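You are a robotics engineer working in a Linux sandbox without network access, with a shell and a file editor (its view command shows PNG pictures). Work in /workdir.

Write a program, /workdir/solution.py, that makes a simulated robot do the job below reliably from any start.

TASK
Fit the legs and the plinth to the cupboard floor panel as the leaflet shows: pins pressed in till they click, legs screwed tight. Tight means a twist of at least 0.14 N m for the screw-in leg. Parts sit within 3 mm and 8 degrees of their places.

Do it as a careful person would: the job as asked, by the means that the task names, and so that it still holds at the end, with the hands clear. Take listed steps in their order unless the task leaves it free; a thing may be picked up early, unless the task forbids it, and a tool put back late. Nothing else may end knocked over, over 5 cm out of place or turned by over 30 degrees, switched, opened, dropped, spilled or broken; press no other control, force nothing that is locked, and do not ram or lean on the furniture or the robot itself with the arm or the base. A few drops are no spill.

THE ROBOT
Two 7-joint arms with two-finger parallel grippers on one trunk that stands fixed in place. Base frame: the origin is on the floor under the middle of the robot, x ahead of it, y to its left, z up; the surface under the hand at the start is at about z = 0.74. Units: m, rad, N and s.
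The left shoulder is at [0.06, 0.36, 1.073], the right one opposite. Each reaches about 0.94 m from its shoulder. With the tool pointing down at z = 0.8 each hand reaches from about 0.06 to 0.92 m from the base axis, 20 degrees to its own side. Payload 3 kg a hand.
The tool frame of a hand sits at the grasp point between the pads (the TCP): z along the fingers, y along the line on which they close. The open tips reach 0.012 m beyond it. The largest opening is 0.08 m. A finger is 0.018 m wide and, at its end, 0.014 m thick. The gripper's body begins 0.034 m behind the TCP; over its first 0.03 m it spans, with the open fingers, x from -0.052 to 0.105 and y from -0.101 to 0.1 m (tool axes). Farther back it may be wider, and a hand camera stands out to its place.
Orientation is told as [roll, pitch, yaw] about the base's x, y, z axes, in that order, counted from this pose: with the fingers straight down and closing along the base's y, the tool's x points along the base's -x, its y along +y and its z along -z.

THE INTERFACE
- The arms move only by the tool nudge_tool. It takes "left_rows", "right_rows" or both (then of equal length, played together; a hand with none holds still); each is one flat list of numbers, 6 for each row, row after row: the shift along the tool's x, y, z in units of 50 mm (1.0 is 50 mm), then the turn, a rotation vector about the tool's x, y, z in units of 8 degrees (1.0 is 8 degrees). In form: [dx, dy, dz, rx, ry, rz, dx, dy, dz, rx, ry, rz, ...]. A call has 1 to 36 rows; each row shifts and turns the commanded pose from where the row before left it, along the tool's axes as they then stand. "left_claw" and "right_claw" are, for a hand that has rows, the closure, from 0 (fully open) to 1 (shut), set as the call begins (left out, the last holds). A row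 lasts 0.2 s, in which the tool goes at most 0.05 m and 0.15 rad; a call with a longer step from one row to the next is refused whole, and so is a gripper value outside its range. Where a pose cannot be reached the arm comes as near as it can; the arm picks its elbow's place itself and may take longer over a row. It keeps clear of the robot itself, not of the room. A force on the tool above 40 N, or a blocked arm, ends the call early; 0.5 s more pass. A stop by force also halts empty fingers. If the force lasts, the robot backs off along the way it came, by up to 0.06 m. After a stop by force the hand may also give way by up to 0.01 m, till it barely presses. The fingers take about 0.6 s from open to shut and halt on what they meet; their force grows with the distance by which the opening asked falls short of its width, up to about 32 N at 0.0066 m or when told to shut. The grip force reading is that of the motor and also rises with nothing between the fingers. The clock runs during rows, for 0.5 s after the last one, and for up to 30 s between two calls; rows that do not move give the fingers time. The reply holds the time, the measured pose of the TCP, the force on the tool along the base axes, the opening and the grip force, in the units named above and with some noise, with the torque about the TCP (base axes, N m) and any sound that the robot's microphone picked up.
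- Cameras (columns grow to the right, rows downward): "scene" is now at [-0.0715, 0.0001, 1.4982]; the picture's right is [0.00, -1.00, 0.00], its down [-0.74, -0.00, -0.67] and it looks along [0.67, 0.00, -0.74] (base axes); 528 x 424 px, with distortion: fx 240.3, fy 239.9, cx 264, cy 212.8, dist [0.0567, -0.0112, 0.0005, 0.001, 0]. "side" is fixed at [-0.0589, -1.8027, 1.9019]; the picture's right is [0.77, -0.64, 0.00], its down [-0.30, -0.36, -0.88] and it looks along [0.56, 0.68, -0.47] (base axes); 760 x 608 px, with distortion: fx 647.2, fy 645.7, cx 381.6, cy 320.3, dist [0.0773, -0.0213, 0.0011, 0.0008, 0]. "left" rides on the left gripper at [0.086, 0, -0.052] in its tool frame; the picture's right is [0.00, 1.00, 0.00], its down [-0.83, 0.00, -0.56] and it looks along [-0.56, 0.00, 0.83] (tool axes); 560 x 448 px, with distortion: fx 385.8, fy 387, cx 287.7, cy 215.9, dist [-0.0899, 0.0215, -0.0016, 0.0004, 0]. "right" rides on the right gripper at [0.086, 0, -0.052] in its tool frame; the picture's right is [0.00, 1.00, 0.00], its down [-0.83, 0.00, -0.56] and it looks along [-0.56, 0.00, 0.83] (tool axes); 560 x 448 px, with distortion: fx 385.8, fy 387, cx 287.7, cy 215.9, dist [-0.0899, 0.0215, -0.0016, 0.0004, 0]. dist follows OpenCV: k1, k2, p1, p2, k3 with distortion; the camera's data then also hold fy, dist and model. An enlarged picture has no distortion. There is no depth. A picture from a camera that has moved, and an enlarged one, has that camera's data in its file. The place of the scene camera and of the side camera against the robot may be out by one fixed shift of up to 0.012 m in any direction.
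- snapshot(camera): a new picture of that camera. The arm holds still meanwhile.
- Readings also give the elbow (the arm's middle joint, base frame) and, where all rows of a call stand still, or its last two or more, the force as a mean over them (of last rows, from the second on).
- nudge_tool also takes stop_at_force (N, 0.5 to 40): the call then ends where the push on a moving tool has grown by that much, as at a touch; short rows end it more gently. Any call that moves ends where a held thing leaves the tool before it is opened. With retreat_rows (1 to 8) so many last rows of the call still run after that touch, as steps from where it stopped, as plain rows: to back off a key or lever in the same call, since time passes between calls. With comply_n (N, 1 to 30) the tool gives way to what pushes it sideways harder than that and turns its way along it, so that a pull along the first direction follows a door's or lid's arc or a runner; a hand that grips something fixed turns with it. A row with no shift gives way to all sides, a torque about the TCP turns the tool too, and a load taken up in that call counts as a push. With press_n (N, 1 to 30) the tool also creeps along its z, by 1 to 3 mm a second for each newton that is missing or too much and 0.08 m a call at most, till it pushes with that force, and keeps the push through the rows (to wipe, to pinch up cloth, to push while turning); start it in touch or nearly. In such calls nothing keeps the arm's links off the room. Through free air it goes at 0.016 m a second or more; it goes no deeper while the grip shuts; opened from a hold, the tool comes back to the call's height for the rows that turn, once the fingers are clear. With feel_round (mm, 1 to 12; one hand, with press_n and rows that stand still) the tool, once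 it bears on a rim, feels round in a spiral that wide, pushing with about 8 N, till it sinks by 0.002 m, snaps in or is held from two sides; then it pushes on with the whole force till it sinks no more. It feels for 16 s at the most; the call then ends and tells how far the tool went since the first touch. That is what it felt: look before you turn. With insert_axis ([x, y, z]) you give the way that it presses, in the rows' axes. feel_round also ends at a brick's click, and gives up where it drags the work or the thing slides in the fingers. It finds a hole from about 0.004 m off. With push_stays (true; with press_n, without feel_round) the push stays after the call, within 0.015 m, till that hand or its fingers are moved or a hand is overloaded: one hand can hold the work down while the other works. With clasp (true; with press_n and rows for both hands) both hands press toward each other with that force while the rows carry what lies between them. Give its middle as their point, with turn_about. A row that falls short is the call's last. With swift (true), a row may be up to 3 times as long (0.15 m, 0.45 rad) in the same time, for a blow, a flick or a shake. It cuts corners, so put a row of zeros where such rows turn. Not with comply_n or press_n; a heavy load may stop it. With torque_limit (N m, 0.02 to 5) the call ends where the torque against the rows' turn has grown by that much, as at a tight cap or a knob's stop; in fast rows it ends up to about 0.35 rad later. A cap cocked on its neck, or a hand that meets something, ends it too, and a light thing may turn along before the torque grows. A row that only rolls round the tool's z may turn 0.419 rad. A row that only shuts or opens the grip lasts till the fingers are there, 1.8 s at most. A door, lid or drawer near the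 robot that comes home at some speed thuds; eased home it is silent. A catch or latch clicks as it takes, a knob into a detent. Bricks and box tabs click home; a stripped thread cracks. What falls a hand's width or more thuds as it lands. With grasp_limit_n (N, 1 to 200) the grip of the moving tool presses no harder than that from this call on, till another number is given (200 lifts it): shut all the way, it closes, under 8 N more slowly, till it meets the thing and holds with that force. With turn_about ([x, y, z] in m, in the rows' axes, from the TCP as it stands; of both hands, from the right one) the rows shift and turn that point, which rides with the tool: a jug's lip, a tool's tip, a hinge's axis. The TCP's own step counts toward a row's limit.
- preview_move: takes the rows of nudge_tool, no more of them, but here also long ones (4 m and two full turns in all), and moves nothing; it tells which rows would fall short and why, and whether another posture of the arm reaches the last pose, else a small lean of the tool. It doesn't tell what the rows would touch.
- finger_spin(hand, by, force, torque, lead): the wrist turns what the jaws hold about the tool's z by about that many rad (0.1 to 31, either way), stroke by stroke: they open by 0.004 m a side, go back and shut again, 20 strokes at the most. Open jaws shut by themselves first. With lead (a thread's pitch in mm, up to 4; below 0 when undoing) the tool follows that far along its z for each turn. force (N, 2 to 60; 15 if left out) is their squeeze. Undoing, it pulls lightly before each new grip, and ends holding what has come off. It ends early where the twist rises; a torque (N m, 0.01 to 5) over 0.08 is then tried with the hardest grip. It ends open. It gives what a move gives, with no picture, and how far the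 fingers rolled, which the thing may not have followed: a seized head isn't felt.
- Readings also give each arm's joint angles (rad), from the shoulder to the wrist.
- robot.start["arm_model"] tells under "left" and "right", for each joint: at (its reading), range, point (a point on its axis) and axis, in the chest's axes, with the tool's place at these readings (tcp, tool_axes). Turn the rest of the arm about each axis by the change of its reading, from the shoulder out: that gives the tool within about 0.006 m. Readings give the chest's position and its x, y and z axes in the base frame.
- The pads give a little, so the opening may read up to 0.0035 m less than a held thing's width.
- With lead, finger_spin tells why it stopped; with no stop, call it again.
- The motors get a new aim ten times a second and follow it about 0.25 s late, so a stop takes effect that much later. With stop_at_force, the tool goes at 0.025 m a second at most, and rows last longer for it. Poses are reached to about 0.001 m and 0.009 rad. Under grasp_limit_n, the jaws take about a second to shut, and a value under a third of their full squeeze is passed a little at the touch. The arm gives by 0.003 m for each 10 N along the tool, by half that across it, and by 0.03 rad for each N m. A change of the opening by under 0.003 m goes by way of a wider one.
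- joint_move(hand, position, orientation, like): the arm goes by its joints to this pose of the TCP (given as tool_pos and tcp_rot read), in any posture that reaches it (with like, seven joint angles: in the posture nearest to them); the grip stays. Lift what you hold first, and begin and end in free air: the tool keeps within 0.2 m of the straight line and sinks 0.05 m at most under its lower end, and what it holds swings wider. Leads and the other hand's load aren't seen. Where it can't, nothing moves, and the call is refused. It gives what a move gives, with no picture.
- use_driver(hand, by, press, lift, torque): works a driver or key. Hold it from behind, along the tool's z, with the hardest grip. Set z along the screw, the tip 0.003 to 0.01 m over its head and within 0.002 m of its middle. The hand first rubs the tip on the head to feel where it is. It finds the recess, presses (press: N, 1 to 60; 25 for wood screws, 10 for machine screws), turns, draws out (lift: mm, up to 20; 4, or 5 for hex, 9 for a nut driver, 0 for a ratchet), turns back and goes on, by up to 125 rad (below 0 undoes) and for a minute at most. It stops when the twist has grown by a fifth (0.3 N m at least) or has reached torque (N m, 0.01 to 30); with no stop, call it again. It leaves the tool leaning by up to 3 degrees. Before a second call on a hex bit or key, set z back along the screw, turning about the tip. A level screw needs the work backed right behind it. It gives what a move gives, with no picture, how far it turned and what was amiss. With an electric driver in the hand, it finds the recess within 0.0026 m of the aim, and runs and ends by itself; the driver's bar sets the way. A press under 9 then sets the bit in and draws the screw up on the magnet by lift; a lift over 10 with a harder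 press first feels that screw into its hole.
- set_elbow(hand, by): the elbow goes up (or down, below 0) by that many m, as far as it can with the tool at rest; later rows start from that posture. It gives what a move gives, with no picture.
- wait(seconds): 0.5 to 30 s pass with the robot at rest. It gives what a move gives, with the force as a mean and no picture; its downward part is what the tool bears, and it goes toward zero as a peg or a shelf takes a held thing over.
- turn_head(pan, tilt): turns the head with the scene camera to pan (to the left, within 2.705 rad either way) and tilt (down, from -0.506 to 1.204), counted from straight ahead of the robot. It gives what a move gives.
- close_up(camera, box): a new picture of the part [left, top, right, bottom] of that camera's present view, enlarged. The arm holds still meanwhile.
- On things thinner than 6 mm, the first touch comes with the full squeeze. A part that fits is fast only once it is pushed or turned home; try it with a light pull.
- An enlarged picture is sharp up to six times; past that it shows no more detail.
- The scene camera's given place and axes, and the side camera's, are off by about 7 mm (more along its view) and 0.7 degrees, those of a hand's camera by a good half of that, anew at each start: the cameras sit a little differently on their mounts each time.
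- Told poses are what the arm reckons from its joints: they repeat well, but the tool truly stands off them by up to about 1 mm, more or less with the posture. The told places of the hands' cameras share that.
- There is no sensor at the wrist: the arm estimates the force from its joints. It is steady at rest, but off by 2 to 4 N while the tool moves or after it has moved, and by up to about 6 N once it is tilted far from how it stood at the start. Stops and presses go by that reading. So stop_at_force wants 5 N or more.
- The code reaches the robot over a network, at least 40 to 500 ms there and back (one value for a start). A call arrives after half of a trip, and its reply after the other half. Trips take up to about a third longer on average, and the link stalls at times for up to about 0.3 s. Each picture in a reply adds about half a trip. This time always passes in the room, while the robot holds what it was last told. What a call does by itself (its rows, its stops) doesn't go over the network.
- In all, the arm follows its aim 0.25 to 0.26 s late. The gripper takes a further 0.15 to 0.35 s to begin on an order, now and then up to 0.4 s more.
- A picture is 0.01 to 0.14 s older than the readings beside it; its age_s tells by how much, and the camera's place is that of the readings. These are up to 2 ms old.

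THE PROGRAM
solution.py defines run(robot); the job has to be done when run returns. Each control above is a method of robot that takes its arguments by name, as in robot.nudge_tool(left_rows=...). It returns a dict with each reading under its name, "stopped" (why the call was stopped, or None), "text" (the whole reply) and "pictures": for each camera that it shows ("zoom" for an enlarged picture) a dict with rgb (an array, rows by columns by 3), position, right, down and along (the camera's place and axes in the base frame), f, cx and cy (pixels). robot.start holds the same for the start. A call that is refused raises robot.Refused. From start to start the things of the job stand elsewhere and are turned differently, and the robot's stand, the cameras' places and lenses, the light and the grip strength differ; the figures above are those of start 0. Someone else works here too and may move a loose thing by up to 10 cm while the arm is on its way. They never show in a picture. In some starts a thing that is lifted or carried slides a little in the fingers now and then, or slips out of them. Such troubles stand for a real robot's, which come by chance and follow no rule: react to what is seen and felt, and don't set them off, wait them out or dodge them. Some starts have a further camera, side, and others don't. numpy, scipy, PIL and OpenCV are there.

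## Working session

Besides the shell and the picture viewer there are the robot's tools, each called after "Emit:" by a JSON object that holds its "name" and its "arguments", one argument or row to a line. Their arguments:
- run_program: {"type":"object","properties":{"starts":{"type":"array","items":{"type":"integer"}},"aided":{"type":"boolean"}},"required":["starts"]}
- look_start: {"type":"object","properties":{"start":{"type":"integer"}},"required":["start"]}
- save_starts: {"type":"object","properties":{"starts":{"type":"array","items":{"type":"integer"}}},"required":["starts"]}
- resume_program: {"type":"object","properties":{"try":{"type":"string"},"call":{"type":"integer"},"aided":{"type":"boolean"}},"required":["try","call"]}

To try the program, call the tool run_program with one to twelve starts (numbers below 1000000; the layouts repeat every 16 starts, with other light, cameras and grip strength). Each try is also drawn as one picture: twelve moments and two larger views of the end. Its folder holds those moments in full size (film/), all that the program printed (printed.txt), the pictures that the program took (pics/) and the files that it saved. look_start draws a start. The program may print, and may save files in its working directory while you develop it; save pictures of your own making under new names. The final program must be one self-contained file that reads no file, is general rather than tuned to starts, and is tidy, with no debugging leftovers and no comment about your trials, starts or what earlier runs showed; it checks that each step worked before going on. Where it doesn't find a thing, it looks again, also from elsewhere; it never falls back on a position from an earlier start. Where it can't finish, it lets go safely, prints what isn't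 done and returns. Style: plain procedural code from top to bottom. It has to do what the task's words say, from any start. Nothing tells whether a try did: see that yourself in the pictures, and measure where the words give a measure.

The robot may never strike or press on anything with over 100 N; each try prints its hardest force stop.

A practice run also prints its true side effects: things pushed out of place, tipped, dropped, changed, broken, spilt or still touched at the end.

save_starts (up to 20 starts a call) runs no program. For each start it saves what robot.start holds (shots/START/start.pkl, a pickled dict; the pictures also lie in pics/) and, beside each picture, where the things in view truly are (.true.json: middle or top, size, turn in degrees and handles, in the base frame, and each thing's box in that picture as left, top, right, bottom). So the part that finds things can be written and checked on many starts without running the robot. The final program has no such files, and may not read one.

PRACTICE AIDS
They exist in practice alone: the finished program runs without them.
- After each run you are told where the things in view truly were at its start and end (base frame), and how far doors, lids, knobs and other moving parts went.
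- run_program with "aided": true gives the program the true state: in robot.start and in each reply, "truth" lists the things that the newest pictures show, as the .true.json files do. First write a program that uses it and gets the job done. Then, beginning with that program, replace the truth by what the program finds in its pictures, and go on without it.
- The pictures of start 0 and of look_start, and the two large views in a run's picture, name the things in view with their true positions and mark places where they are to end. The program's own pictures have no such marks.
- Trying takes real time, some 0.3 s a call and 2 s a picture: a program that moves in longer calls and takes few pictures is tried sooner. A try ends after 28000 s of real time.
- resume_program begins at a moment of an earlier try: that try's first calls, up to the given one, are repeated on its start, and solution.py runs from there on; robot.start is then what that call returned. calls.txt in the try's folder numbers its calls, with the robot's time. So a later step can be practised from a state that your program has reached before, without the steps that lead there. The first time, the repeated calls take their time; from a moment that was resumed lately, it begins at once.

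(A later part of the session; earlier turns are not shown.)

```bash
cd /workdir; cat src/a_head.py src/b_shape.py src/c_arm.py src/d_edge.py src/e_parts.py
```

```text
"""Fit sockets, pins, ring clips, legs and the plinth to the cupboard floor panel, in the leaflet's order."""
from types import SimpleNamespace as Record

import cv2
import numpy as np
from scipy import ndimage
from scipy.spatial import ConvexHull
from scipy.spatial.transform import Rotation

MM = 0.001
DEG = np.pi / 180
HANDS = ("left", "right")
UP = np.array([0.0, 0.0, 1.0])


# ---------------------------------------------------------------- poses (4 x 4 matrices)

def pose(place=(0, 0, 0), axes=None):
    T = np.eye(4)
    T[:3, 3] = place
    if axes is not None:
        T[:3, :3] = axes
    return T


def turn(axis, angle):
    """A pose that turns about the x (0), y (1) or z (2) axis."""
    T = np.eye(4)
    i, j = (axis + 1) % 3, (axis + 2) % 3
    T[i, i] = T[j, j] = np.cos(angle)
    T[j, i] = np.sin(angle)
    T[i, j] = -T[j, i]
    return T


def step_pose(d):
    """The pose of a small step: three shifts and a rotation vector."""
    return pose(d[:3], cv2.Rodrigues(np.array(d[3:6], float))[0])


def pose_step(T):
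    return np.r_[T[:3, 3], Rotation.from_matrix(T[:3, :3]).as_rotvec()]


def inverse(T):
    return pose(-T[:3, 3] @ T[:3, :3], T[:3, :3].T)


def carry(T, points):
    return np.asarray(points) @ T[:3, :3].T + T[:3, 3]


def shifted(T, by):
    return pose(T[:3, 3] + by, T[:3, :3])


def unit(v):
    return v / np.maximum(np.linalg.norm(v, axis=-1, keepdims=True), 1e-12)


def angle_between(a, b):
    return float(np.arccos(np.clip(unit(a) @ unit(b), -1, 1)))


def wrapped(angle):
    return (angle + np.pi) % (2 * np.pi) - np.pi


def heading(T):
    return float(np.arctan2(T[1, 0], T[0, 0]))


def swung(T, axis, to):
    """The pose turned by the shortest way so that a direction (in its own axes) points as asked."""
    now = T[:3, :3] @ axis
    return pose(T[:3, 3], step_pose(np.r_[0, 0, 0, unit(np.cross(now, to)) * angle_between(now, to)])[:3, :3] @ T[:3, :3])


def upright(T):
    return swung(T, UP, UP)


# ---------------------------------------------------------------- shapes, built of rods and blocks (given in mm)

def rod(radius, z0, z1, x=0.0, y=0.0, top_radius=None):
    r1 = radius if top_radius is None else top_radius
    r = max(radius, r1)
    return Record(round=True, r0=radius * MM, r1=r1 * MM, axis=np.array([x, y]) * MM,
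                  lo=np.array([x - r, y - r, z0]) * MM, hi=np.array([x + r, y + r, z1]) * MM)


def block(x0, x1, y0, y1, z0, z1):
    return Record(round=False, lo=np.array([x0, y0, z0]) * MM, hi=np.array([x1, y1, z1]) * MM)


def solid_gap(s, p):
    """How far the points lie outside one rod or block (below 0: inside), never overrated."""
    if not s.round:
        return np.maximum(s.lo - p, p - s.hi).max(axis=-1)
    z = p[..., 2]
    radius = s.r0 + (s.r1 - s.r0) * np.clip((z - s.lo[2]) / (s.hi[2] - s.lo[2]), 0, 1)
    aside = np.hypot(p[..., 0] - s.axis[0], p[..., 1] - s.axis[1]) - radius
    return np.maximum(aside, np.maximum(s.lo[2] - z, z - s.hi[2]))


def shape_gap(shape, p):
    gap = np.min([solid_gap(s, p) for s in shape.solids], axis=0)
    for c in shape.cuts:
        gap = np.maximum(gap, -solid_gap(c, p))
    return gap


def spread(a, b, spacing):
    n = max(int(round((b - a) / spacing)), 1)
    return a + (np.arange(n) + 0.5) * (b - a) / n


def solid_edges(s, spacing):
    """Points on the edges of one rod or block, and the edges' directions."""
    points, ways = [], []
    if s.round:
        for r, z in ((s.r0, s.lo[2]), (s.r1, s.hi[2])):
            a = spread(0, 2 * np.pi, min(spacing / r, 0.3))
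            points.append(np.c_[s.axis[0] + r * np.cos(a), s.axis[1] + r * np.sin(a), 0 * a + z])
            ways.append(np.c_[-np.sin(a), np.cos(a), 0 * a])
    else:
        for k in range(3):
            along = spread(s.lo[k], s.hi[k], spacing)
            for u in (s.lo, s.hi):
                for v in (s.lo, s.hi):
                    p = np.zeros((len(along), 3))
                    p[:, k], p[:, (k + 1) % 3], p[:, (k + 2) % 3] = along, u[(k + 1) % 3], v[(k + 2) % 3]
                    points.append(p)
                    ways.append(np.tile(np.eye(3)[k], (len(along), 1)))
    return np.vstack(points), np.vstack(ways)


def solid_skin(s, spacing):
    """Points all over the surface of one rod or block."""
    ticks = [np.linspace(a, b, int(np.ceil((b - a) / spacing)) + 1) for a, b in zip(s.lo, s.hi)]
    if s.round:
        rings = [(s.r0 + (s.r1 - s.r0) * (z - s.lo[2]) / (s.hi[2] - s.lo[2]), z) for z in ticks[2]]
        rings += [(r, z) for rim, z in (rings[0], rings[-1]) for r in np.arange(spacing / 3, rim, spacing)]
        circles = [(r, z, spread(0, 2 * np.pi, spacing / r)) for r, z in rings]
        return np.vstack([np.c_[s.axis[0] + r * np.cos(a), s.axis[1] + r * np.sin(a), 0 * a + z]
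                          for r, z, a in circles])
    faces = [[t[[0, -1]] if i == k else t for i, t in enumerate(ticks)] for k in range(3)]
    return np.vstack([np.stack(np.meshgrid(*face), -1).reshape(-1, 3) for face in faces])


def make_shape(solids, cuts=(), edge_spacing=2.0, skin_spacing=1.5):
    """A shape with its true edges (creases of the whole body) and a cloud of surface points."""
    through = [Record(**{**vars(c), "lo": c.lo - 0.2 * MM * UP, "hi": c.hi + 0.2 * MM * UP}) for c in cuts]
    shape = Record(solids=list(solids), cuts=through, spacing=edge_spacing * MM)
    every = list(solids) + list(cuts)
    points, ways = (np.vstack(a) for a in zip(*[solid_edges(s, shape.spacing) for s in every]))
    across = unit(np.cross(ways, [0.37, 0.55, 0.75]))
    a = spread(0, 2 * np.pi, np.pi / 16)[:, None, None]
    ring = points + 0.25 * MM * (np.cos(a) * across + np.sin(a) * np.cross(ways, across))
    filled = (shape_gap(shape, ring) < 0).mean(axis=0)
    crease = (abs(filled - 0.5) > 0.08) & (filled > 0.1) & (filled < 0.9)
    shape.edges, shape.ways, shape.convex = points[crease], ways[crease], filled[crease] < 0.5
    skin = np.vstack([solid_skin(s, skin_spacing * MM) for s in every])
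    shape.skin = skin[abs(shape_gap(shape, skin)) < 0.05 * MM]
    shape.lo, shape.hi = shape.skin.min(axis=0), shape.skin.max(axis=0)
    shape.middle = (shape.lo + shape.hi) / 2
    shape.radius = np.linalg.norm(shape.skin - shape.middle, axis=1).max()
    return shape


def ray_span(s, start, way):
    """Where rays enter and leave one rod or block."""
    way = np.where(abs(way) < 1e-9, 1e-9, way)
    a, b = (s.lo - start) / way, (s.hi - start) / way
    enter, leave = np.minimum(a, b).max(axis=1), np.maximum(a, b).min(axis=1)
    if s.round:
        off, flat = start[:, :2] - s.axis, way[:, :2]
        square, mixed = (flat ** 2).sum(axis=1), (off * flat).sum(axis=1)
        root = np.sqrt(np.maximum(mixed ** 2 - square * ((off ** 2).sum(axis=1) - min(s.r0, s.r1) ** 2), 0))
        enter, leave = np.maximum(enter, (-mixed - root) / square), np.minimum(leave, (root - mixed) / square)
    return enter, leave


def hidden_by(shape, points, eye, least=0.6 * MM):
    """Which points the shape hides from the eye; all in the shape's frame."""
    reach = np.linalg.norm(eye - points, axis=1)
    way = (eye - points) / reach[:, None]
    cuts = [ray_span(c, points, way) for c in shape.cuts]
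    hidden = np.zeros(len(points), bool)
    for s in shape.solids:
        enter, leave = ray_span(s, points, way)
        enter, leave = np.maximum(enter, 0), np.minimum(leave, reach)
        through = leave - enter
        for a, b in cuts:
            through -= np.maximum(np.minimum(leave, b) - np.maximum(enter, a), 0)
        hidden |= through > least
    return hidden


def visible_edges(shape, eye):
    """The creases and the rods' outlines that an eye sees: points and directions, in the shape's frame."""
    points, ways = [shape.edges], [shape.ways]
    for s in shape.solids:
        if s.round and s.hi[2] - s.lo[2] > 3 * MM:
            off, slope = eye[:2] - s.axis, (s.r1 - s.r0) / (s.hi[2] - s.lo[2])
            cosine = (s.r0 + slope * (eye[2] - s.lo[2])) / max(np.hypot(*off), 1e-9)
            if abs(cosine) < 0.95:
                z = spread(s.lo[2], s.hi[2], shape.spacing / 2)
                r = s.r0 + slope * (z - s.lo[2])
                for a in np.arctan2(off[1], off[0]) + np.array([-1, 1]) * np.arccos(cosine):
                    p = np.c_[s.axis[0] + r * np.cos(a), s.axis[1] + r * np.sin(a), z]
                    p = p[abs(shape_gap(shape, p)) < 0.05 * MM]
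                    points.append(p)
                    ways.append(np.tile(unit(np.array([slope * np.cos(a), slope * np.sin(a), 1])), (len(p), 1)))
    points, ways = np.vstack(points), np.vstack(ways)
    seen = ~hidden_by(shape, points, eye) & (abs((unit(eye - points) * ways).sum(axis=1)) < 0.95)
    return points[seen], ways[seen]


# ---------------------------------------------------------------- the arms: reach, paths and calls

DOWNWARD = turn(1, np.pi)


def told_tool(reply, hand):
    axes = Rotation.from_euler("xyz", reply[hand + "_tcp_rot"]).as_matrix() @ DOWNWARD[:3, :3]
    return pose(reply[hand + "_tool_pos"], axes)


def told_camera(picture):
    u, _, vt = np.linalg.svd(np.c_[picture["right"], picture["down"], picture["along"]])
    return pose(picture["position"], u @ vt)


def make_arm(robot, hand):
    start, model = robot.start, robot.start["arm_model"][hand]
    chest = pose(start["chest position"], np.array(start["chest axes"]).T)
    tool = told_tool(start, hand)
    return Record(robot=robot, hand=hand, tool=tool, aim=tool, joints=np.array(start[hand + "_joint angles"]),
                  opening=start[hand + "_opening"], force=np.zeros(3), held=None, grip=None, width=0, resting=False,
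                  lens=inverse(tool) @ told_camera(start["pictures"][hand]), picture=start["pictures"][hand],
                  mount=np.eye(4), bench=np.eye(4), white=np.zeros(3),
                  at=np.array(model["at"]), limits=np.array(model["range"]),
                  points=carry(chest, model["point"]), axes=unit(np.array(model["axis"]) @ chest[:3, :3].T),
                  tool_at=chest @ pose(model["tcp"], np.array(model["tool_axes"]).T))


def forward(arm, joints):
    """For many sets of joint angles: the tool's poses, and each joint's place and axis."""
    n = len(joints)
    R, p = np.tile(np.eye(3), (n, 1, 1)), np.zeros((n, 3))
    places, axes = np.zeros((n, 7, 3)), np.zeros((n, 7, 3))
    for i in range(7):
        places[:, i], axes[:, i] = R @ arm.points[i] + p, R @ arm.axes[i]
        K = np.cross(np.eye(3), arm.axes[i])
        angle = (joints[:, i] - arm.at[i])[:, None, None]
        R = R @ (np.eye(3) + np.sin(angle) * K + (1 - np.cos(angle)) * (K @ K))
        p = places[:, i] - R @ arm.points[i]
    tools = np.tile(np.eye(4), (n, 1, 1))
    tools[:, :3, :3], tools[:, :3, 3] = R @ arm.tool_at[:3, :3], R @ arm.tool_at[:3, 3] + p
    return tools, places, axes


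def lean_and_yaw(tools):
    """Split orientations into a yaw of the downward tool and the lean (a rotation vector) that follows it."""
    z = tools[..., :3, 2]
    lean = unit(np.cross(-UP, z)) * np.arccos(np.clip(-z[..., 2:], -1, 1))
    x = Rotation.from_rotvec(-lean).apply(np.array(tools[..., :3, 0]))
    return lean, np.arctan2(-x[..., 1], -x[..., 0])


def bearing(arm, tools):
    """The direction from the shoulder to the wrist."""
    wrist = tools[..., :3, 3] - 0.2 * tools[..., :3, 2] - arm.points[0]
    return np.arctan2(wrist[..., 1], wrist[..., 0])


def solve_joints(arm, tools):
    """Joint angles (elbow up) for many tool poses, and how easy each is: below 0 it is out of reach."""
    low, high = arm.limits.T
    swing = bearing(arm, tools) - bearing(arm, arm.tool_at)
    roll = lean_and_yaw(tools)[1] - lean_and_yaw(arm.tool_at)[1] - swing
    joints = np.tile(arm.at, (len(tools), 1))
    joints[:, 0] += np.sign(arm.axes[0, 2]) * swing
    middle = (low[6] + high[6]) / 2
    joints[:, 6] = middle + wrapped(joints[:, 6] + np.sign(arm.axes[6, 2]) * roll - middle)
    give = np.array([1, 1, 0.25, 1, 1, 1, 1])
    for _ in range(22):
        now, places, axes = forward(arm, joints)
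        error = np.c_[tools[:, :3, 3] - now[:, :3, 3],
                      0.3 * Rotation.from_matrix(tools[:, :3, :3] @ now[:, :3, :3].transpose(0, 2, 1)).as_rotvec()]
        J = np.concatenate([np.cross(axes, now[:, None, :3, 3] - places), 0.3 * axes], axis=2) * give[:, None]
        change = give * (J @ np.linalg.solve(J.transpose(0, 2, 1) @ J + 2e-4 * np.eye(6), error[..., None]))[..., 0]
        joints = joints + change / np.maximum(abs(change).max(axis=1, keepdims=True) / 0.4, 1)
        joints[:, 3] = np.clip(joints[:, 3], 0.55, high[3] + 0.2)
    ease = np.minimum(joints - low, high - joints).min(axis=1) - 0.12
    ease = np.minimum(ease, joints[:, 3] - 0.72)
    return joints, np.where(np.linalg.norm(error, axis=1) < 1 * MM, ease, -1.0)


def reach_path(arm, stops, step=0.045):
    """Tool poses from the present aim through the stops, resting at each and rolling as the wrist's range allows."""
    tools = np.array([arm.aim] + list(stops))
    leans, yaws = lean_and_yaw(tools)
    rolls = np.r_[arm.joints[6], solve_joints(arm, tools[1:])[0][:, 6]] * np.sign(arm.axes[6, 2])
    path = []
    for i in range(len(stops)):
        yaw = wrapped(yaws[i + 1] - yaws[i])
        if abs(yaw) > 0.5:
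            expected = rolls[i + 1] - rolls[i] + bearing(arm, tools[i + 1]) - bearing(arm, tools[i])
            yaw = expected + wrapped(yaw - expected)
        shift, lean = tools[i + 1, :3, 3] - tools[i, :3, 3], leans[i + 1] - leans[i]
        count = int(max(np.linalg.norm(shift) / step, (abs(yaw) + np.linalg.norm(lean)) / 0.14)) + 1
        for s in np.arange(1, count + 1) / count:
            path.append(step_pose(np.r_[tools[i, :3, 3] + s * shift, leans[i] + s * lean])
                        @ turn(2, yaws[i] + s * yaw) @ DOWNWARD)
        if i + 1 < len(stops) and count > 1:
            path.append(path[-1])
    return path


def as_rows(start, path):
    steps = [pose_step(inverse(a) @ b) for a, b in zip([start] + path, path)]
    return [float(x) for d in steps for x in np.r_[d[:3] / 0.05, d[3:] / (8 * DEG)]]


def take_readings(arm, reply):
    arm.tool, arm.joints = told_tool(reply, arm.hand), np.array(reply[arm.hand + "_joint angles"])
    arm.opening, arm.force = reply[arm.hand + "_opening"], np.array(reply[arm.hand + "_wrist_force"])
    return reply


def pose_gap(a, b):
    """The distance and the angle between two poses."""
    d = pose_step(inverse(a) @ b)
    return np.linalg.norm(d[:3]), np.linalg.norm(d[3:])


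def follow(arm, path, claw=None, **options):
    """Send the tool along a path (told base frame) and keep track of the pose that the robot is left aiming at."""
    if claw is not None:
        options[arm.hand + "_claw"] = float(np.clip(claw, 0, 1))
    for k in range(0, len(path), 36):
        part = path[k:k + 36]
        reply = take_readings(arm, arm.robot.nudge_tool(**{arm.hand + "_rows": as_rows(arm.aim, part)}, **options))
        if "now the measured one" in reply["text"] or "out of reach" in reply["text"]:
            arm.aim = arm.tool
        elif reply["stopped"]:
            way = unit(part[-1][:3, 3] - arm.aim[:3, 3])
            nearest = min([arm.aim] + part, key=lambda T: pose_gap(T, arm.tool)[0])
            arm.aim = shifted(nearest, way * (way @ (arm.tool[:3, 3] - nearest[:3, 3])))
        else:
            arm.aim = part[-1]
            continue
        break
    return reply


# ---------------------------------------------------------------- fitting a shape to the edges in pictures

def to_pixels(view, q):
    """Pixels of points that are given in the camera's frame."""
    return view.f * q[..., :2] / np.maximum(q[..., 2:], 0.01) + view.centre


def project(view, points):
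    return to_pixels(view, carry(inverse(view.camera), points))


def in_frame(view, uv, border=2):
    rows, columns = view.rgb.shape[:2]
    return (uv[..., 0] > border) & (uv[..., 0] < columns - 1 - border) & \
           (uv[..., 1] > border) & (uv[..., 1] < rows - 1 - border)


def sample(image, uv):
    uv = uv.astype(np.float32)
    return cv2.remap(image, uv[..., 0], uv[..., 1], cv2.INTER_LINEAR, borderMode=cv2.BORDER_REPLICATE)


def match_edges(shape, T, view, reach, screens):
    """For each edge point that the view should show, the three best steps in colour across the edge."""
    seen_as = inverse(view.camera) @ T
    points, ways = visible_edges(shape, inverse(seen_as)[:3, 3])
    keep = in_frame(view, to_pixels(view, carry(seen_as, points)), 4)
    for screen, at in list(screens) + [(view.fingers, view.tool)]:
        local = inverse(at)
        keep &= ~hidden_by(screen, carry(local @ T, points), carry(local, view.camera[:3, 3]))
    if keep.sum() < 6:
        return None
    points, ways = points[keep], ways[keep]
    q = carry(seen_as, points)
    uv = to_pixels(view, q)
    along = unit(to_pixels(view, carry(seen_as, points + 0.1 * MM * ways)) - uv)
    normal = np.c_[-along[:, 1], along[:, 0]]
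    pixel = float(np.median(q[:, 2])) / view.f
    pitch = max(reach / pixel / 14, 0.7)
    count = max(int(reach / pixel / pitch), 3) + 2
    offsets = np.arange(-count, count + 1) * pitch
    line = uv[:, None] + offsets[None, :, None] * normal[:, None]
    breadth = min(0.6 * MM / pixel, 4.0)
    profile = np.mean([sample(view.tones, line + k * breadth * along[:, None]) for k in (-1, -0.5, 0, 0.5, 1)], axis=0)
    change = np.linalg.norm(profile[:, 2:] - profile[:, :-2], axis=2) + 1e-3
    contrast = change / (profile[:, 1:-1].mean(axis=2) + 25)
    before, here, after = change[:, :-2], change[:, 1:-1], change[:, 2:]
    peaks = np.where((here >= before) & (here > after), contrast[:, 1:-1], 0)
    best = np.argsort(-peaks, axis=1)[:, :3]
    a, b, c, height = (np.take_along_axis(m, best, axis=1) for m in (before, here, after, peaks))
    where = offsets[2:-2][best] + pitch * np.clip(0.5 * (a - c) / np.minimum(a - 2 * b + c, -1e-9), -0.5, 0.5)
    floor = 2.5 * np.percentile(contrast, 30) + 0.01
    strength = np.clip(height / floor - 0.8, 0, None)
    return Record(view=view, points=points, normal=normal, pixel=pixel, strength=strength / (1 + strength),
                  target=(uv * normal).sum(axis=1)[:, None] + where)


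def edge_terms(match, T, width):
    """Weights, misfits (pixels) and their slopes for a step of the thing and for a step of the camera."""
    view = match.view
    seen_as = inverse(view.camera) @ T
    q = carry(seen_as, match.points)
    misfit = (to_pixels(view, q) * match.normal).sum(axis=1)[:, None] - match.target
    scale = max(width / match.pixel, 0.7)
    belief = match.strength * np.exp(-0.5 * (misfit / scale) ** 2)
    total = belief.sum(axis=1)
    weight = total / (total + 0.15) * match.strength.max(axis=1) / (1 + (0.15 * MM / match.pixel) ** 2)
    slope = view.f / q[:, 2:] * np.c_[match.normal, -(match.normal * q[:, :2]).sum(axis=1) / q[:, 2]]
    own = slope @ seen_as[:3, :3]
    return Record(weight=weight, misfit=(belief * misfit).sum(axis=1) / (total + 1e-12), support=belief.max(axis=1),
                  by_thing=np.c_[own, np.cross(match.points, own)], by_camera=-np.c_[slope, np.cross(q, slope)])


def firmness(T, frame, spreads):
    """How firmly a pose is known, given its spread (mm, degrees) along and about the axes of some frame."""
    seen = inverse(frame) @ T
    R = seen[:3, :3]
    mixing = np.block([[R, np.cross(seen[:3, 3], R.T).T], [0 * R, R]]) / (np.repeat([MM, DEG], 3) * spreads)[:, None]
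    return 4 * mixing.T @ mixing


def fit_pose(shape, T, views, reaches, screens, stiffness=np.zeros((6, 6))):
    """Move the pose till the shape's edges lie on those in the views. Gives the pose and the share of edges met.

    reaches: how far (mm) each round looks for edges. screens: shapes that may stand in front.
    stiffness: how firmly the given pose is known already.
    """
    given, matches = T, []
    damping = np.diag(1 / np.r_[[10 * MM] * 3, [0.3] * 3] ** 2)
    for reach in reaches:
        matches = [m for m in (match_edges(shape, T, v, reach * MM, screens) for v in views) if m]
        if not matches:
            return T, 0.0
        for width in (0.6, 0.45, 0.3):
            normal, right = stiffness + damping, stiffness @ pose_step(inverse(given) @ T)
            for t in (edge_terms(m, T, width * reach * MM) for m in matches):
                normal += t.by_thing.T * t.weight @ t.by_thing
                right += t.by_thing.T * t.weight @ t.misfit
            T = T @ step_pose(-np.linalg.solve(normal, right))
    support = np.concatenate([edge_terms(m, T, 0.4 * MM).support for m in matches])
    return T, float(np.minimum(support / 0.5, 1).mean())


# ---------------------------------------------------------------- the parts, the bench and the hand
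# The bench frame lies on the panel's top, in the middle of its holes: x away from the robot, y to its left.

def orientations(steepest, step, yaws):
    """Rotations that lean the z axis by up to that much in all directions, each with so many turns about it."""
    rings = [(lean, spread(0, 2 * np.pi, step * DEG / max(np.sin(lean), 0.01)))
             for lean in np.arange(0, steepest + 1, step) * DEG]
    return np.array([(turn(2, way) @ turn(1, lean) @ turn(2, yaw - way))[:3, :3] for lean, ways in rings
                     for way in ways for yaw in np.arange(yaws) * 2 * np.pi / yaws])


def make_kind(name, count, solids, cuts, spacing, fittings=(), **facts):
    """A kind of part. core: a ball inside it (x, y, z, radius in mm). turns: how it may lie."""
    kind, body = make_shape(solids + list(fittings), cuts, spacing, spacing), make_shape(solids, cuts, spacing, 10)
    corners = body.edges[ConvexHull(body.edges).vertices].astype(np.float32)
    vars(kind).update(facts, name=name, count=count, body=body, corners=corners[::len(corners) // 100 + 1])
    return kind


SOCKET = make_kind(
    "socket", 4, [rod(27.8, 0, 4.3), rod(19, 4.3, 32), rod(19, 32, 33, top_radius=18), rod(7, -12, 0),
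                  block(20, 46.6, -10.8, 10.8, 0, 4.3), block(17, 25.6, -4.5, 4.5, 1, 15.4)],
    [rod(13.5, 8, 33), rod(4.5, 0, 4.3, 37)], 2.0,
    colour="dark", core=(0, 0, 16, 14), rests=(8, 36), cell=4 * MM, turns=orientations(180, 36, 9), round=False,
    entry=12 * MM, thread=0, push=14)
PIN = make_kind(
    "pin", 4, [rod(6.95, 0, 11.6), rod(3.8, -16, 0)], [], 1.0,
    colour="orange", core=(0, 0, 5.8, 3), rests=(-10, 28), cell=2.5 * MM, turns=orientations(180, 22.5, 1), round=True,
    entry=16 * MM, thread=0, push=28)
CLIP = make_kind(
    "clip", 2, [rod(23.7, 0, 13.2), block(-46, -21, -8.9, 8.9, 0, 13.2)],
    [rod(19.65, 0, 13.2), rod(4.25, 0, 13.2, -38), block(15, 30, -5.1, 5.1, 0, 13.2)], 2.0,
    colour="grey", core=(-27, 0, 6.6, 3), rests=(0, 20), cell=3 * MM, turns=orientations(25, 25, 16), round=False,
    entry=28.5 * MM, thread=0, push=0)
LEG = make_kind(
    "leg", 4, [rod(27.1, 56, 66.5), rod(15.9, 2, 56), rod(17.3, 0, 2), rod(10.5, -21.5, 0)],
    [rod(19.5, 66, 66.5)], 2.5,
    colour="dark", core=(0, 0, 35, 13), rests=(4, 62), cell=4 * MM, turns=orientations(180, 18, 1), round=True,
    entry=21.5 * MM, thread=12.6 * MM, push=0)
PLINTH = make_kind(
    "plinth", 1, [block(-16, 0, -148, 148, 0, 98)], [], 4.0,
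    [s for y in (105, -105) for s in (block(0, 2, y - 12, y + 12, 22, 52), block(0, 17.5, y - 7, y + 7, 22, 33),
                                      rod(3.2, 10.5, 22, 11.7, y))],
    colour="wood", core=(-8, 0, 60, 5), rests=(45, 70), cell=6 * MM, turns=orientations(0, 15, 72), round=False,
    entry=7.2 * MM, thread=0, push=14)

SOCKET_HOLES = [(x, y) for x in (61.5, -61.5) for y in (105, -105)]
PIN_HOLES = [(x, y) for x in (24.5, -24.5) for y in (105, -105)]
PANEL = make_shape([block(-136.5, 103.5, -150, 150, -18, 0)],
                   [rod(7.5, -18, 0, *at) for at in SOCKET_HOLES] + [rod(3.9, -18, 0, *at) for at in PIN_HOLES],
                   edge_spacing=6, skin_spacing=20)

# What is fixed round the panel: the three racks, the clamps and the blocks that steady the plinth.
TABLE = -18 * MM
JIG = Record(cuts=[], solids=PANEL.solids + [
    block(-166.5, 38.5, 183, 340, -18, -2), block(-166.5, -6.5, -335, -190, -18, 8),
    block(23.5, 123.5, -290, -190, -18, -2), block(-9.5, 10.5, 141, 162, -18, 4), block(-9.5, 10.5, -162, -141, -18, 4),
    block(225, 420, -420, -151, -18, -12)
] + [block(x, x + 11, y - 12, y + 12, -18, -6) for x in (126, 157) for y in (60, -60)])
RACK_HOLES = [rod(r, -18, 8, x, y) for r, xs, ys in ((8.3, (-126.5, -18.5), (218, 305)), (13, (-131.5, -41.5), (-218, -305)),
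                                                     (4.5, (48.5, 98.5), (-215, -265))) for x in xs for y in ys]
WORK_AREA = block(-212, 290, -440, 372, -18, 125)
CLUTTER = block(-168, 125, -570, -388, -18, 12)


def finger_blocks(opening):
    """Both fingers in the tool's frame."""
    o = opening / 2 / MM
    return [block(-x, x, *sorted((side * (o + inner), side * (o + outer))), z0, z1) for side in (1, -1)
            for x, inner, outer, z0, z1 in ((9, 0, 14, -7, 12), (10, 4, 20, -16, -7), (10.5, 8, 26, -36, -16))]


HAND_BODY = [block(-24, 24, -104, 104, -60, -33), block(-33, 33, -104, 104, -100, -60),
             block(-54, 0, -20, 20, -100, -52), block(58, 107, -21, 21, -85, -33), block(28, 97, -12, 12, -125, -68)]
WRIST = [rod(50, -130, -85), rod(72, -260, -130)]
BODY_CLOUD = np.vstack([make_shape(HAND_BODY, skin_spacing=10).skin, make_shape(WRIST, skin_spacing=17).skin])
FINGER_CLOUD = make_shape(finger_blocks(0)[:3], skin_spacing=4.7).skin


def finger_cloud(opening):
    finger = FINGER_CLOUD + [0, opening / 2, 0]
    return np.vstack([finger, finger * [1, -1, 1]])


def hand_cloud(opening):
    return np.vstack([finger_cloud(opening), BODY_CLOUD])


def hand_shape(opening):
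    return Record(solids=finger_blocks(opening) + HAND_BODY + WRIST, cuts=[], middle=np.zeros(3), radius=0.25)
```

```bash
cd /workdir; cat src/f_view.py src/g_find.py src/h_room.py
```

```text
# ---------------------------------------------------------------- pictures, the panel and the cameras' true places

def make_view(arm, picture):
    view = Record(arm=arm, rgb=picture["rgb"], f=picture["f"], centre=np.array([picture["cx"], picture["cy"]]),
                  tones=cv2.GaussianBlur(picture["rgb"].astype(np.float32), (0, 0), 0.8), told=told_camera(picture),
                  fingers=Record(solids=finger_blocks(arm.opening), cuts=[]))
    place_view(view)
    return view


def place_view(view):
    """Set the poses of the view's camera and hand in the bench frame."""
    told = inverse(view.arm.bench) @ view.told
    view.camera, view.tool = told @ view.arm.mount, told @ inverse(view.arm.lens)


def white_mask(view):
    """The bright colourless surfaces of a picture."""
    least = view.tones.min(axis=2)
    shade = view.tones / np.median(view.tones[least >= np.percentile(least, 80)], axis=0)
    least, most = shade.min(axis=2), shade.max(axis=2)
    pale = cv2.GaussianBlur(np.clip(least - 1.5 * (most - least), 0, None), (0, 0), 1)
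    mask = (pale > 0.5 * np.percentile(pale, 92)).astype(np.float32)
    return cv2.morphologyEx(mask, cv2.MORPH_OPEN, np.ones((7, 7)))


def locate_panel(view, height):
    """The panel's rough pose in a view from above, and how well it fits (1 at best)."""
    cell = 3 * MM
    ticks = np.arange(-110, 111) * cell
    plain = np.stack(np.meshgrid(ticks, ticks, [0.0], indexing="ij"), -1)[:, :, 0]
    corner = np.r_[view.camera[:2, 3], height]
    uv = project(view, plain + corner)
    seen = np.where(in_frame(view, uv), 2 * sample(white_mask(view), uv) - 1, 0).astype(np.float32)
    patch = plain[35:-35, 35:-35]
    best = (0, None)
    for yaw in np.arange(-40, 41, 2) * DEG:
        flat = carry(turn(2, -yaw), patch)[..., :2]
        gap = np.maximum(PANEL.lo[:2] - flat, flat - PANEL.hi[:2]).max(axis=-1)
        pattern = np.where(gap < 0, 1.0, -1.0) * (gap < 18 * MM) * np.where(gap > -18 * MM, 1, 0.2)
        score = cv2.filter2D(seen, -1, pattern / abs(pattern).sum(), borderType=cv2.BORDER_CONSTANT)
        at = np.unravel_index(score.argmax(), score.shape)
        if score[at] > best[0]:
            best = (float(score[at]), pose(plain[at] + corner) @ turn(2, yaw))
    return best[::-1]


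def calibrate(arm, views):
    """Fit the panel's pose and the camera's place on its mount to views of the panel. Gives the share of edges met."""
    outline, face = make_shape(PANEL.solids, edge_spacing=4, skin_spacing=20), Record(**vars(PANEL))
    for shape in (outline, face):
        shape.edges, shape.ways = (a[shape.edges[:, 2] > -0.1 * MM] for a in (shape.edges, shape.ways))
    masks = [Record(**{**vars(v), "tones": cv2.blur(np.dstack([200 * white_mask(v)] * 3), (3, 3))}) for v in views]
    stiffness = np.r_[np.zeros(6), 4 / np.array([4 * MM] * 3 + [0.008] * 3) ** 2]
    for reach in (30, 20, 14, 10, 7, 5, 3, 2, 1.5, 1.5):
        shape, shown = (outline, masks) if reach > 2 else (face, views)
        matches = [m for m in (match_edges(shape, np.eye(4), v, reach * MM, []) for v in shown) if m]
        for width in (0.6, 0.45, 0.3):
            normal, right = np.diag(stiffness + 100.0), stiffness * np.r_[np.zeros(6), pose_step(arm.mount)]
            terms = [edge_terms(m, np.eye(4), width * reach * MM) for m in matches]
            for t in terms:
                slopes = np.c_[t.by_thing, t.by_camera]
                normal += slopes.T * t.weight @ slopes
                right += slopes.T * t.weight @ t.misfit
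            change = -np.linalg.solve(normal, right)
            arm.bench, arm.mount = arm.bench @ step_pose(change[:6]), arm.mount @ step_pose(change[6:])
            for v in views + masks:
                place_view(v)
    spots = np.stack(np.meshgrid(np.linspace(-0.12, 0.09, 15), np.linspace(-0.13, 0.13, 15), 0.0), -1).reshape(1, -1, 3)
    arm.white = np.median(np.vstack([sample(v.tones, project(v, spots))[in_frame(v, project(v, spots))]
                                     for v in views]), axis=0)
    return float(np.minimum(np.concatenate([t.support for t in terms]) / 0.5, 1).mean()) if matches else 0.0


# ---------------------------------------------------------------- finding parts by their colour and outline

WINDOW = 96
COMPASS = np.array([[np.cos(a), np.sin(a)] for a in spread(0, 2 * np.pi, np.pi / 10)], np.float32)


def colour_mask(tones, white, colour):
    value = (tones / white).mean(axis=2)
    r, g, b = (tones / white / (value[..., None] + 0.04)).transpose(2, 0, 1)
    plain = (g - (r + b) / 2 < 0.08) & (r - b < 0.16 + 0.6 * np.maximum(0.5 - value, 0)) | (value < 0.09)
    mask = {"dark": plain & (value < 0.55), "grey": plain & (value < 0.8), "orange": r - g > 0.47,
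            "wood": (r - g > 0.1) & (r - b > 0.25), "green": (g - (r + b) / 2 > 0.08) & (r - g < -0.05)}[colour]
    return cv2.medianBlur(mask.astype(np.uint8), 3)


def signed_gap(mask):
    """Each pixel's distance from the mask's border; below 0 inside."""
    gap = cv2.distanceTransform(1 - mask, cv2.DIST_L2, 3) - cv2.distanceTransform(mask, cv2.DIST_L2, 3)
    return np.clip(gap - 0.5 * np.sign(gap), -200, 200)


def ranges(scene, view, uv):
    """How deep in the view the rays through these pixels first meet one of the shapes."""
    rays = np.c_[(uv.reshape(-1, 2) - view.centre) / view.f, np.ones(uv.size // 2)]
    depth = np.full(len(rays), 9.0)
    for shape, T in scene:
        eye = inverse(T) @ view.camera
        start, ways = eye[None, :3, 3], rays @ eye[:3, :3].T
        cuts = [ray_span(c, start, ways) for c in shape.cuts]
        for s in shape.solids:
            enter, leave = ray_span(s, start, ways)
            through = leave - enter - sum(np.maximum(np.minimum(leave, b) - np.maximum(enter, a), 0) for a, b in cuts)
            depth = np.where((through > 0.2 * MM) & (enter > 0), np.minimum(depth, enter), depth)
    return depth.reshape(uv.shape[:-1])


def centre_of(thing):
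    return carry(thing.pose, thing.kind.middle)


def screens_near(things, place, reach):
    return [(t.kind, t.pose) for t in things if np.linalg.norm(centre_of(t) - place) < t.kind.radius + reach + 0.05]


def windows_on(place, span, colour, views, things, count=6):
    """Cut-outs round a place from the views that show it best, with the colour's border and what is in the way."""
    windows, screens = [], screens_near(things, place, span)
    for view in views:
        q = carry(inverse(view.camera), place)
        if q[2] < 0.02 or not in_frame(view, to_pixels(view, q), -0.5 * span * view.f / q[2]):
            continue
        pitch = 2 * span * view.f / q[2] / WINDOW
        corner = to_pixels(view, q) - pitch * WINDOW / 2
        grid = corner + pitch * np.stack(np.meshgrid(np.arange(WINDOW), np.arange(WINDOW)), -1)
        coarse = grid[1::3, 1::3]
        blind = ~in_frame(view, coarse) | (ranges(screens + [(view.fingers, view.tool)], view, coarse) < 9)
        depth = np.where(ndimage.binary_dilation(blind), 0, ranges([(JIG, np.eye(4))], view, coarse))
        gap = cv2.GaussianBlur(signed_gap(colour_mask(sample(view.tones, grid), view.arm.white, colour)), (0, 0), 0.7)
        maps = np.dstack([gap, *np.gradient(gap)[::-1], np.kron(depth, np.ones((3, 3)))]).astype(np.float32)
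        windows.append(Record(view=view, f=view.f / pitch, centre=(view.centre - corner) / pitch, maps=maps, grid=coarse,
                              worth=(depth[8:-8, 8:-8] > q[2]).mean() / np.sqrt(max(pitch, 1) / pitch)))
    return sorted((w for w in windows if w.worth > 0.03), key=lambda w: -w.worth)[:count]


def outline_terms(kind, poses, windows):
    """For many poses: how far the outermost points lie off the colour's border, which of them show, and the slopes."""
    gaps, shown, slopes = [], [], []
    for w in windows:
        seen_as = (inverse(w.view.camera) @ poses).astype(np.float32)
        q = kind.corners @ seen_as[:, :3, :3].transpose(0, 2, 1) + seen_as[:, None, :3, 3]
        outermost = (COMPASS @ (q[..., :2] / q[..., 2:]).transpose(0, 2, 1)).argmax(axis=2)
        q = np.take_along_axis(q, outermost[..., None], axis=1)
        found = sample(w.maps, to_pixels(w, q))
        normal = unit(found[..., 1:3] + 0.2 * COMPASS)
        slope = w.f / q[..., 2:] * np.dstack([normal, -(normal * q[..., :2]).sum(axis=2) / q[..., 2]])
        own = slope @ seen_as[:, :3, :3]
        gaps.append(found[..., 0])
        shown.append(q[..., 2] < found[..., 3] + 3 * MM)
        slopes.append(np.dstack([own, np.cross(kind.corners[outermost] - kind.middle, own)]))
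    return np.hstack(gaps), np.hstack(shown), np.hstack(slopes)


def outline_match(gaps, shown, width=1.5):
    """The share of the outline that lies on the colour's border; what is hidden counts a little against it."""
    met = (shown * np.exp(-0.5 * (gaps / width) ** 2)).sum(axis=1) - (shown & (gaps > 3 * width)).sum(axis=1)
    return met / (shown.sum(axis=1) + 0.3 * (~shown).sum(axis=1) + 3)


def buried(kind, poses, rock):
    """What it costs poses that they reach into something solid."""
    return 0.3 * np.clip(sunk(rock, poses, kind.skin[::len(kind.skin) // 100]) / (5 * MM) - 0.6, 0, 1)


def fit_outlines(kind, poses, windows, rock):
    """Move many rough poses till their outlines lie on the colour's border; gives the best unlike ones."""
    damping = np.diag(1 / np.r_[[0.12 * kind.radius] * 3, [0.14] * 3] ** 2)
    for width in (10, 8, 7, 6, 5, 4, 4, 3, 3, 2.5, 2, 2, 2, 1.5, 1.5):
        gaps, shown, slopes = outline_terms(kind, poses, windows)
        keep = np.argsort(buried(kind, poses, rock) - outline_match(gaps, shown, width))
        keep = keep[:max(int(len(poses) * (0.75 if width < 7 else 1)), 24)]
        poses, gaps, shown, slopes = poses[keep], gaps[keep], shown[keep], slopes[keep]
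        weight = shown / (1 + (gaps / width) ** 2) ** np.where(gaps > 0, 0.7, 2) / width ** 2
        weighted = slopes.transpose(0, 2, 1) * weight[:, None]
        step = -np.linalg.solve(weighted @ slopes + damping, weighted @ gaps[..., None])[..., 0]
        middles = (poses[:, :3, :3] @ (kind.middle + step[:, :3])[..., None])[..., 0] + poses[:, :3, 3]
        poses[:, :3, :3] = poses[:, :3, :3] @ Rotation.from_rotvec(step[:, 3:]).as_matrix()
        poses[:, :3, 3] = middles - poses[:, :3, :3] @ kind.middle
    match = outline_match(*outline_terms(kind, poses, windows)[:2]) - buried(kind, poses, rock)
    best = []
    for i in np.argsort(-match):
        if match[i] > max(match.max() - 0.12, 0.25) and all(mismatch(kind, poses[i], T)[1] > 20 * DEG for T in best):
            best.append(poses[i])
    return best[:3]


def mismatch(kind, A, B):
    """The distance and the angle between two poses of a part, leaving out a round part's turn about its axis."""
    return np.linalg.norm(A[:3, 3] - B[:3, 3]), angle_between(A[:3, 2], B[:3, 2]) if kind.round else pose_gap(A, B)[1]


def likeness(kind, T, windows):
    """By how much the part's colour fills its outline more than the rim round it, and how much of it is shown."""
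    inside, around, whole = [], [], 0
    for w in windows:
        own, gap, depth = ranges([(kind.body, T)], w.view, w.grid), w.maps[1::3, 1::3, 0], w.maps[1::3, 1::3, 3]
        covered = own < 9
        rim = ndimage.binary_dilation(covered, iterations=2) & ~covered
        inside.append(gap[covered & (own < depth + 2 * MM)] < 1)
        around.append(gap[rim & (depth > 0)] < -1)
        whole += covered.sum()
    inside, around = np.concatenate(inside), np.concatenate(around)
    return inside.sum() / (len(inside) + 1) - 1.5 * around.sum() / (len(around) + 1), len(inside) / (whole + 1)


def lug_darkness(T, views):
    """From -1 to 1: how dark the views are where the plinth's lugs would show."""
    votes = [0.0]
    for view in views:
        lugs = np.array([[10, y, 33] for y in (105, -105)]) * MM
        uv = project(view, carry(T, lugs))
        nearest = ranges([(PLINTH.body, T), (view.fingers, view.tool)], view, uv)
        shown = in_frame(view, uv) & (nearest > carry(inverse(view.camera) @ T, lugs)[:, 2])
        votes += list(2.0 * colour_mask(sample(view.tones, np.tile(uv, (3, 1, 1)).repeat(3, axis=1)),
                                        view.arm.white, "dark")[1, 1::3][shown] - 1)
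    return np.mean(votes)


def sighting(kind, T, windows, things, rock):
    """A part as the windows show it near that pose: fitted to the edges, with a grade (1 at best)."""
    screens = screens_near(things, carry(T, kind.middle), kind.radius) + [(JIG, np.eye(4))]
    T, edges = fit_pose(kind, T, [w.view for w in windows], (2.5, 1.5, 1, 0.7), screens)
    outline = float(outline_match(*outline_terms(kind, T[None], windows)[:2])[0])
    alike, shown = likeness(kind, T, windows)
    grade = 0.3 * outline + 0.3 * edges + 0.4 * alike * min(shown / 0.2, 1) - buried(kind, T[None], rock)[0]
    grade += 0.03 * (T[2, 2] > 0.995) + (0.1 * lug_darkness(T, [w.view for w in windows]) if kind is PLINTH else 0)
    return Record(kind=kind, pose=T, grade=grade, fitted=False, moves=0)


def best_sighting(kind, cores, views, things, rock, hints=()):
    """The best of all poses that have the part's core at one of these places, and of the hinted ones."""
    pick, core, best = np.random.default_rng(0), np.array(kind.core[:3]) * MM, []
    for _ in range(3):
        middle = np.mean(cores, axis=0)
        windows = windows_on(middle, max(1.6 * kind.radius, 40 * MM), kind.colour, views, things)
        if not windows:
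            break
        if kind is PLINTH and len(cores) > 2:
            along = np.linalg.svd(cores[:, :2] - middle[:2], full_matrices=False)[2][0]
            hints = [pose(middle) @ turn(2, np.arctan2(along[0], -along[1])) @ pose(-core)]
        starts = [[pose(pick.choice(cores) - R @ core, R) for R in kind.turns], hints,
                  [pose(middle - R @ core, R) for R in kind.turns if R[2, 2] > 0.99]]
        poses = [T for some in starts if len(some) for T in fit_outlines(kind, np.array(some), windows, rock)]
        poses += [shifted(upright(T), carry(T, core) - carry(upright(T), core)) for T in poses if 0.5 < T[2, 2] < 0.998]
        if kind is PLINTH:
            poses += [T @ pose([-16 * MM, 0, 0]) @ turn(2, np.pi) for T in poses]
        poses = [T for k, T in enumerate(poses)
                 if not any(np.all(np.less(mismatch(kind, T, S), (1 * MM, 0.04))) for S in poses[:k])] + list(hints)
        before = best
        best = sorted((sighting(kind, T, windows, things, rock) for T in poses), key=lambda t: -t.grade)[:1]
        if not best or not 0.3 < best[0].grade < (1 if kind is PLINTH else 0.75) or (before and best[0].grade < before[0].grade + 0.02):
            break
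        cores, hints = [carry(best[0].pose, core)], [best[0].pose]
    return best


def core_places(kinds, views, things, floor, area):
    """Places in the area where all views allow a ball of the kinds' colour as big as a core; the likeliest first."""
    cell, colour, ball = kinds[0].cell, kinds[0].colour, kinds[0].core[3] * MM
    ticks = [np.arange(a, b, cell, dtype=np.float32) for a, b in zip(area.lo, area.hi)]
    points = np.stack(np.meshgrid(*ticks, indexing="ij"), -1).reshape(-1, 3)
    above = points[:, 2] - floor.take(cells(points))
    alive = np.flatnonzero((above > kinds[0].rests[0] * MM) & (above < kinds[0].rests[1] * MM))
    doubt, votes = np.full(len(points), 9.0), np.full(len(points), 0.3)
    doubt[alive] = 0.25
    for view in views:
        mask = colour_mask(view.tones, view.arm.white, colour)
        gap = signed_gap(cv2.morphologyEx(mask, cv2.MORPH_CLOSE, np.ones((5, 5))))
        coarse = np.stack(np.meshgrid(*[np.arange(2, n + 4, 4) for n in gap.shape[::-1]]), -1)
        solid = np.minimum(ndimage.minimum_filter(ranges([(view.fingers, view.tool)], view, coarse), 5),
                           ranges([(JIG, np.eye(4))] + [(t.kind, t.pose) for t in things], view, coarse))
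        q = carry(inverse(view.camera).astype(np.float32), points[alive])
        uv = to_pixels(view, q)
        inside = in_frame(view, uv)
        (u, v), depth = (uv[inside] + 0.5).astype(int).T, q[inside, 2]
        clear = depth < solid[v // 4, u // 4]
        shown = alive[inside][clear]
        doubt[shown] += np.clip((gap[v, u] * depth / view.f + ball) / (1.5 * cell), 0, 1)[clear]
        votes[shown] += 1
        alive = alive[doubt[alive] < 3]
    doubt = np.where(doubt < 3, doubt / votes, 1).reshape([len(t) for t in ticks])
    crowded = ndimage.uniform_filter((doubt < 0.3) * 1.0, int(3 * kinds[0].radius / cell))
    rank = (ndimage.uniform_filter(doubt, 3) + 3 * crowded).ravel()
    chosen = np.flatnonzero(doubt < 0.3)
    return points[chosen[np.argsort(rank[chosen])]].astype(float)


def find_parts(world, kinds, views, area=WORK_AREA):
    """Parts of these kinds (all of one colour) that the views show in the area and that are not known yet."""
    things, found = world.things, []
    wanted = {k.name: k.count - sum(t.kind is k for t in things) for k in kinds}
    floor = np.minimum(heights_with(world, things), np.where(world.ground > 10 * MM, -1, 35 * MM))
    places = core_places(kinds, views, things, floor, area)
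    for t in things:
        places = places[shape_gap(t.kind.body, carry(inverse(t.pose), places)) > 2 * MM]
    support, rock = widened(floor, 12 * MM), bedrock(things)
    for _ in range(30):
        if not len(places) or all(sum(t.kind is k and t.grade > 0.6 for t in found) >= wanted[k.name] for k in kinds):
            break
        spent = np.linalg.norm(places - places[0], axis=1) < 0.6 * kinds[0].radius
        cores = places[spent]
        for _ in range(4 if kinds[0] is PLINTH else 0):
            cores = places[np.linalg.norm(places - cores.mean(axis=0), axis=1) < PLINTH.radius]
        seen = [t for k in kinds for t in best_sighting(k, cores, views, things + found, rock)]
        best = max((t for t in seen if sunk(support, t.pose[None], t.kind.corners)[0] > -8 * MM),
                   key=lambda t: t.grade, default=None)
        if best and best.grade > (0.6 if best.kind is PLINTH else 0.45):
            found.append(best)
            spent |= shape_gap(best.kind, carry(inverse(best.pose), places)) < 12 * MM
        places = places[~spent]
    found.sort(key=lambda t: -t.grade)
    return found


# ---------------------------------------------------------------- height maps of the bench

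CELL = 1.5 * MM
MAP_CORNER = np.array([-330, -570]) * MM
MAP_POINTS = MAP_CORNER + CELL * np.stack(np.meshgrid(np.arange(580), np.arange(760), indexing="ij"), -1)


def cells(points):
    i = np.clip((points[..., :2] - MAP_CORNER) / CELL + 0.5, 0, np.array(MAP_POINTS.shape[:2]) - 1).astype(np.int32)
    return i[..., 0] * MAP_POINTS.shape[1] + i[..., 1]


def widened(heights, by):
    side = 2 * int(round(by / CELL)) + 1
    return cv2.dilate(heights, cv2.getStructuringElement(cv2.MORPH_ELLIPSE if side > 3 else cv2.MORPH_RECT, (side,) * 2))


def footprint(s):
    return solid_gap(s, np.dstack([MAP_POINTS, np.full(MAP_POINTS.shape[:2], (s.lo[2] + s.hi[2]) / 2)])) < 0


JIG_HEIGHTS = np.max([np.where(footprint(s), s.hi[2], TABLE) for s in JIG.solids], axis=0).astype(np.float32)
HOLLOW = np.any([footprint(s) for s in PANEL.cuts + RACK_HOLES], axis=0)


def fixed_heights(far_edge):
    """The table, the jig, the clutter and, past the work area, the stands that lean back from it."""
    x, y = MAP_POINTS[..., 0], MAP_POINTS[..., 1]
    beyond = np.maximum(np.maximum(x - far_edge, -0.5 - y), np.minimum(y - 0.41, x - 0.04))
    stands = TABLE + np.clip(beyond / np.tan(25 * DEG), 0, 0.27)
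    return np.max([JIG_HEIGHTS, stands, np.where(footprint(CLUTTER), CLUTTER.hi[2], TABLE)], axis=0).astype(np.float32)


def bedrock(things):
    """The heights under which no part can lie: the jig with its holes, and the plinth."""
    solid = Record(ground=np.where(HOLLOW, np.float32(TABLE), JIG_HEIGHTS))
    return -widened(-heights_with(solid, [t for t in things if t.kind is PLINTH]), 3 * CELL)


def table_edge(views):
    """For each column of the map, where the bare table ends at the foot of the leaflet."""
    plane = np.dstack([MAP_POINTS, np.full(MAP_POINTS.shape[:2], TABLE)])
    green = sum(in_frame(v, uv) * sample(colour_mask(v.tones, v.arm.white, "green"), uv)
                for v, uv in ((v, project(v, plane)) for v in views))
    bare = ndimage.binary_opening(green > 0, iterations=3)
    return np.maximum(ndimage.median_filter((bare * MAP_POINTS[..., 0]).max(axis=0), 61), 0.255)


def heights_with(world, things):
    """The height map with these things on it."""
    heights = world.ground.copy()
    for t in things:
        points = carry(t.pose, t.kind.skin)
        np.maximum.at(heights.reshape(-1), cells(points), points[:, 2])
    return -widened(-widened(heights, 2 * CELL), 2 * CELL)


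def sunk(heights, poses, cloud):
    """For each pose of a point cloud: how deep it reaches into the map (below 0: it is clear by that much)."""
    points = (cloud @ poses[:, :3, :3].transpose(0, 2, 1) + poses[:, None, :3, 3]).astype(np.float32)
    return (heights.take(cells(points)) - points[..., 2]).max(axis=1)
```

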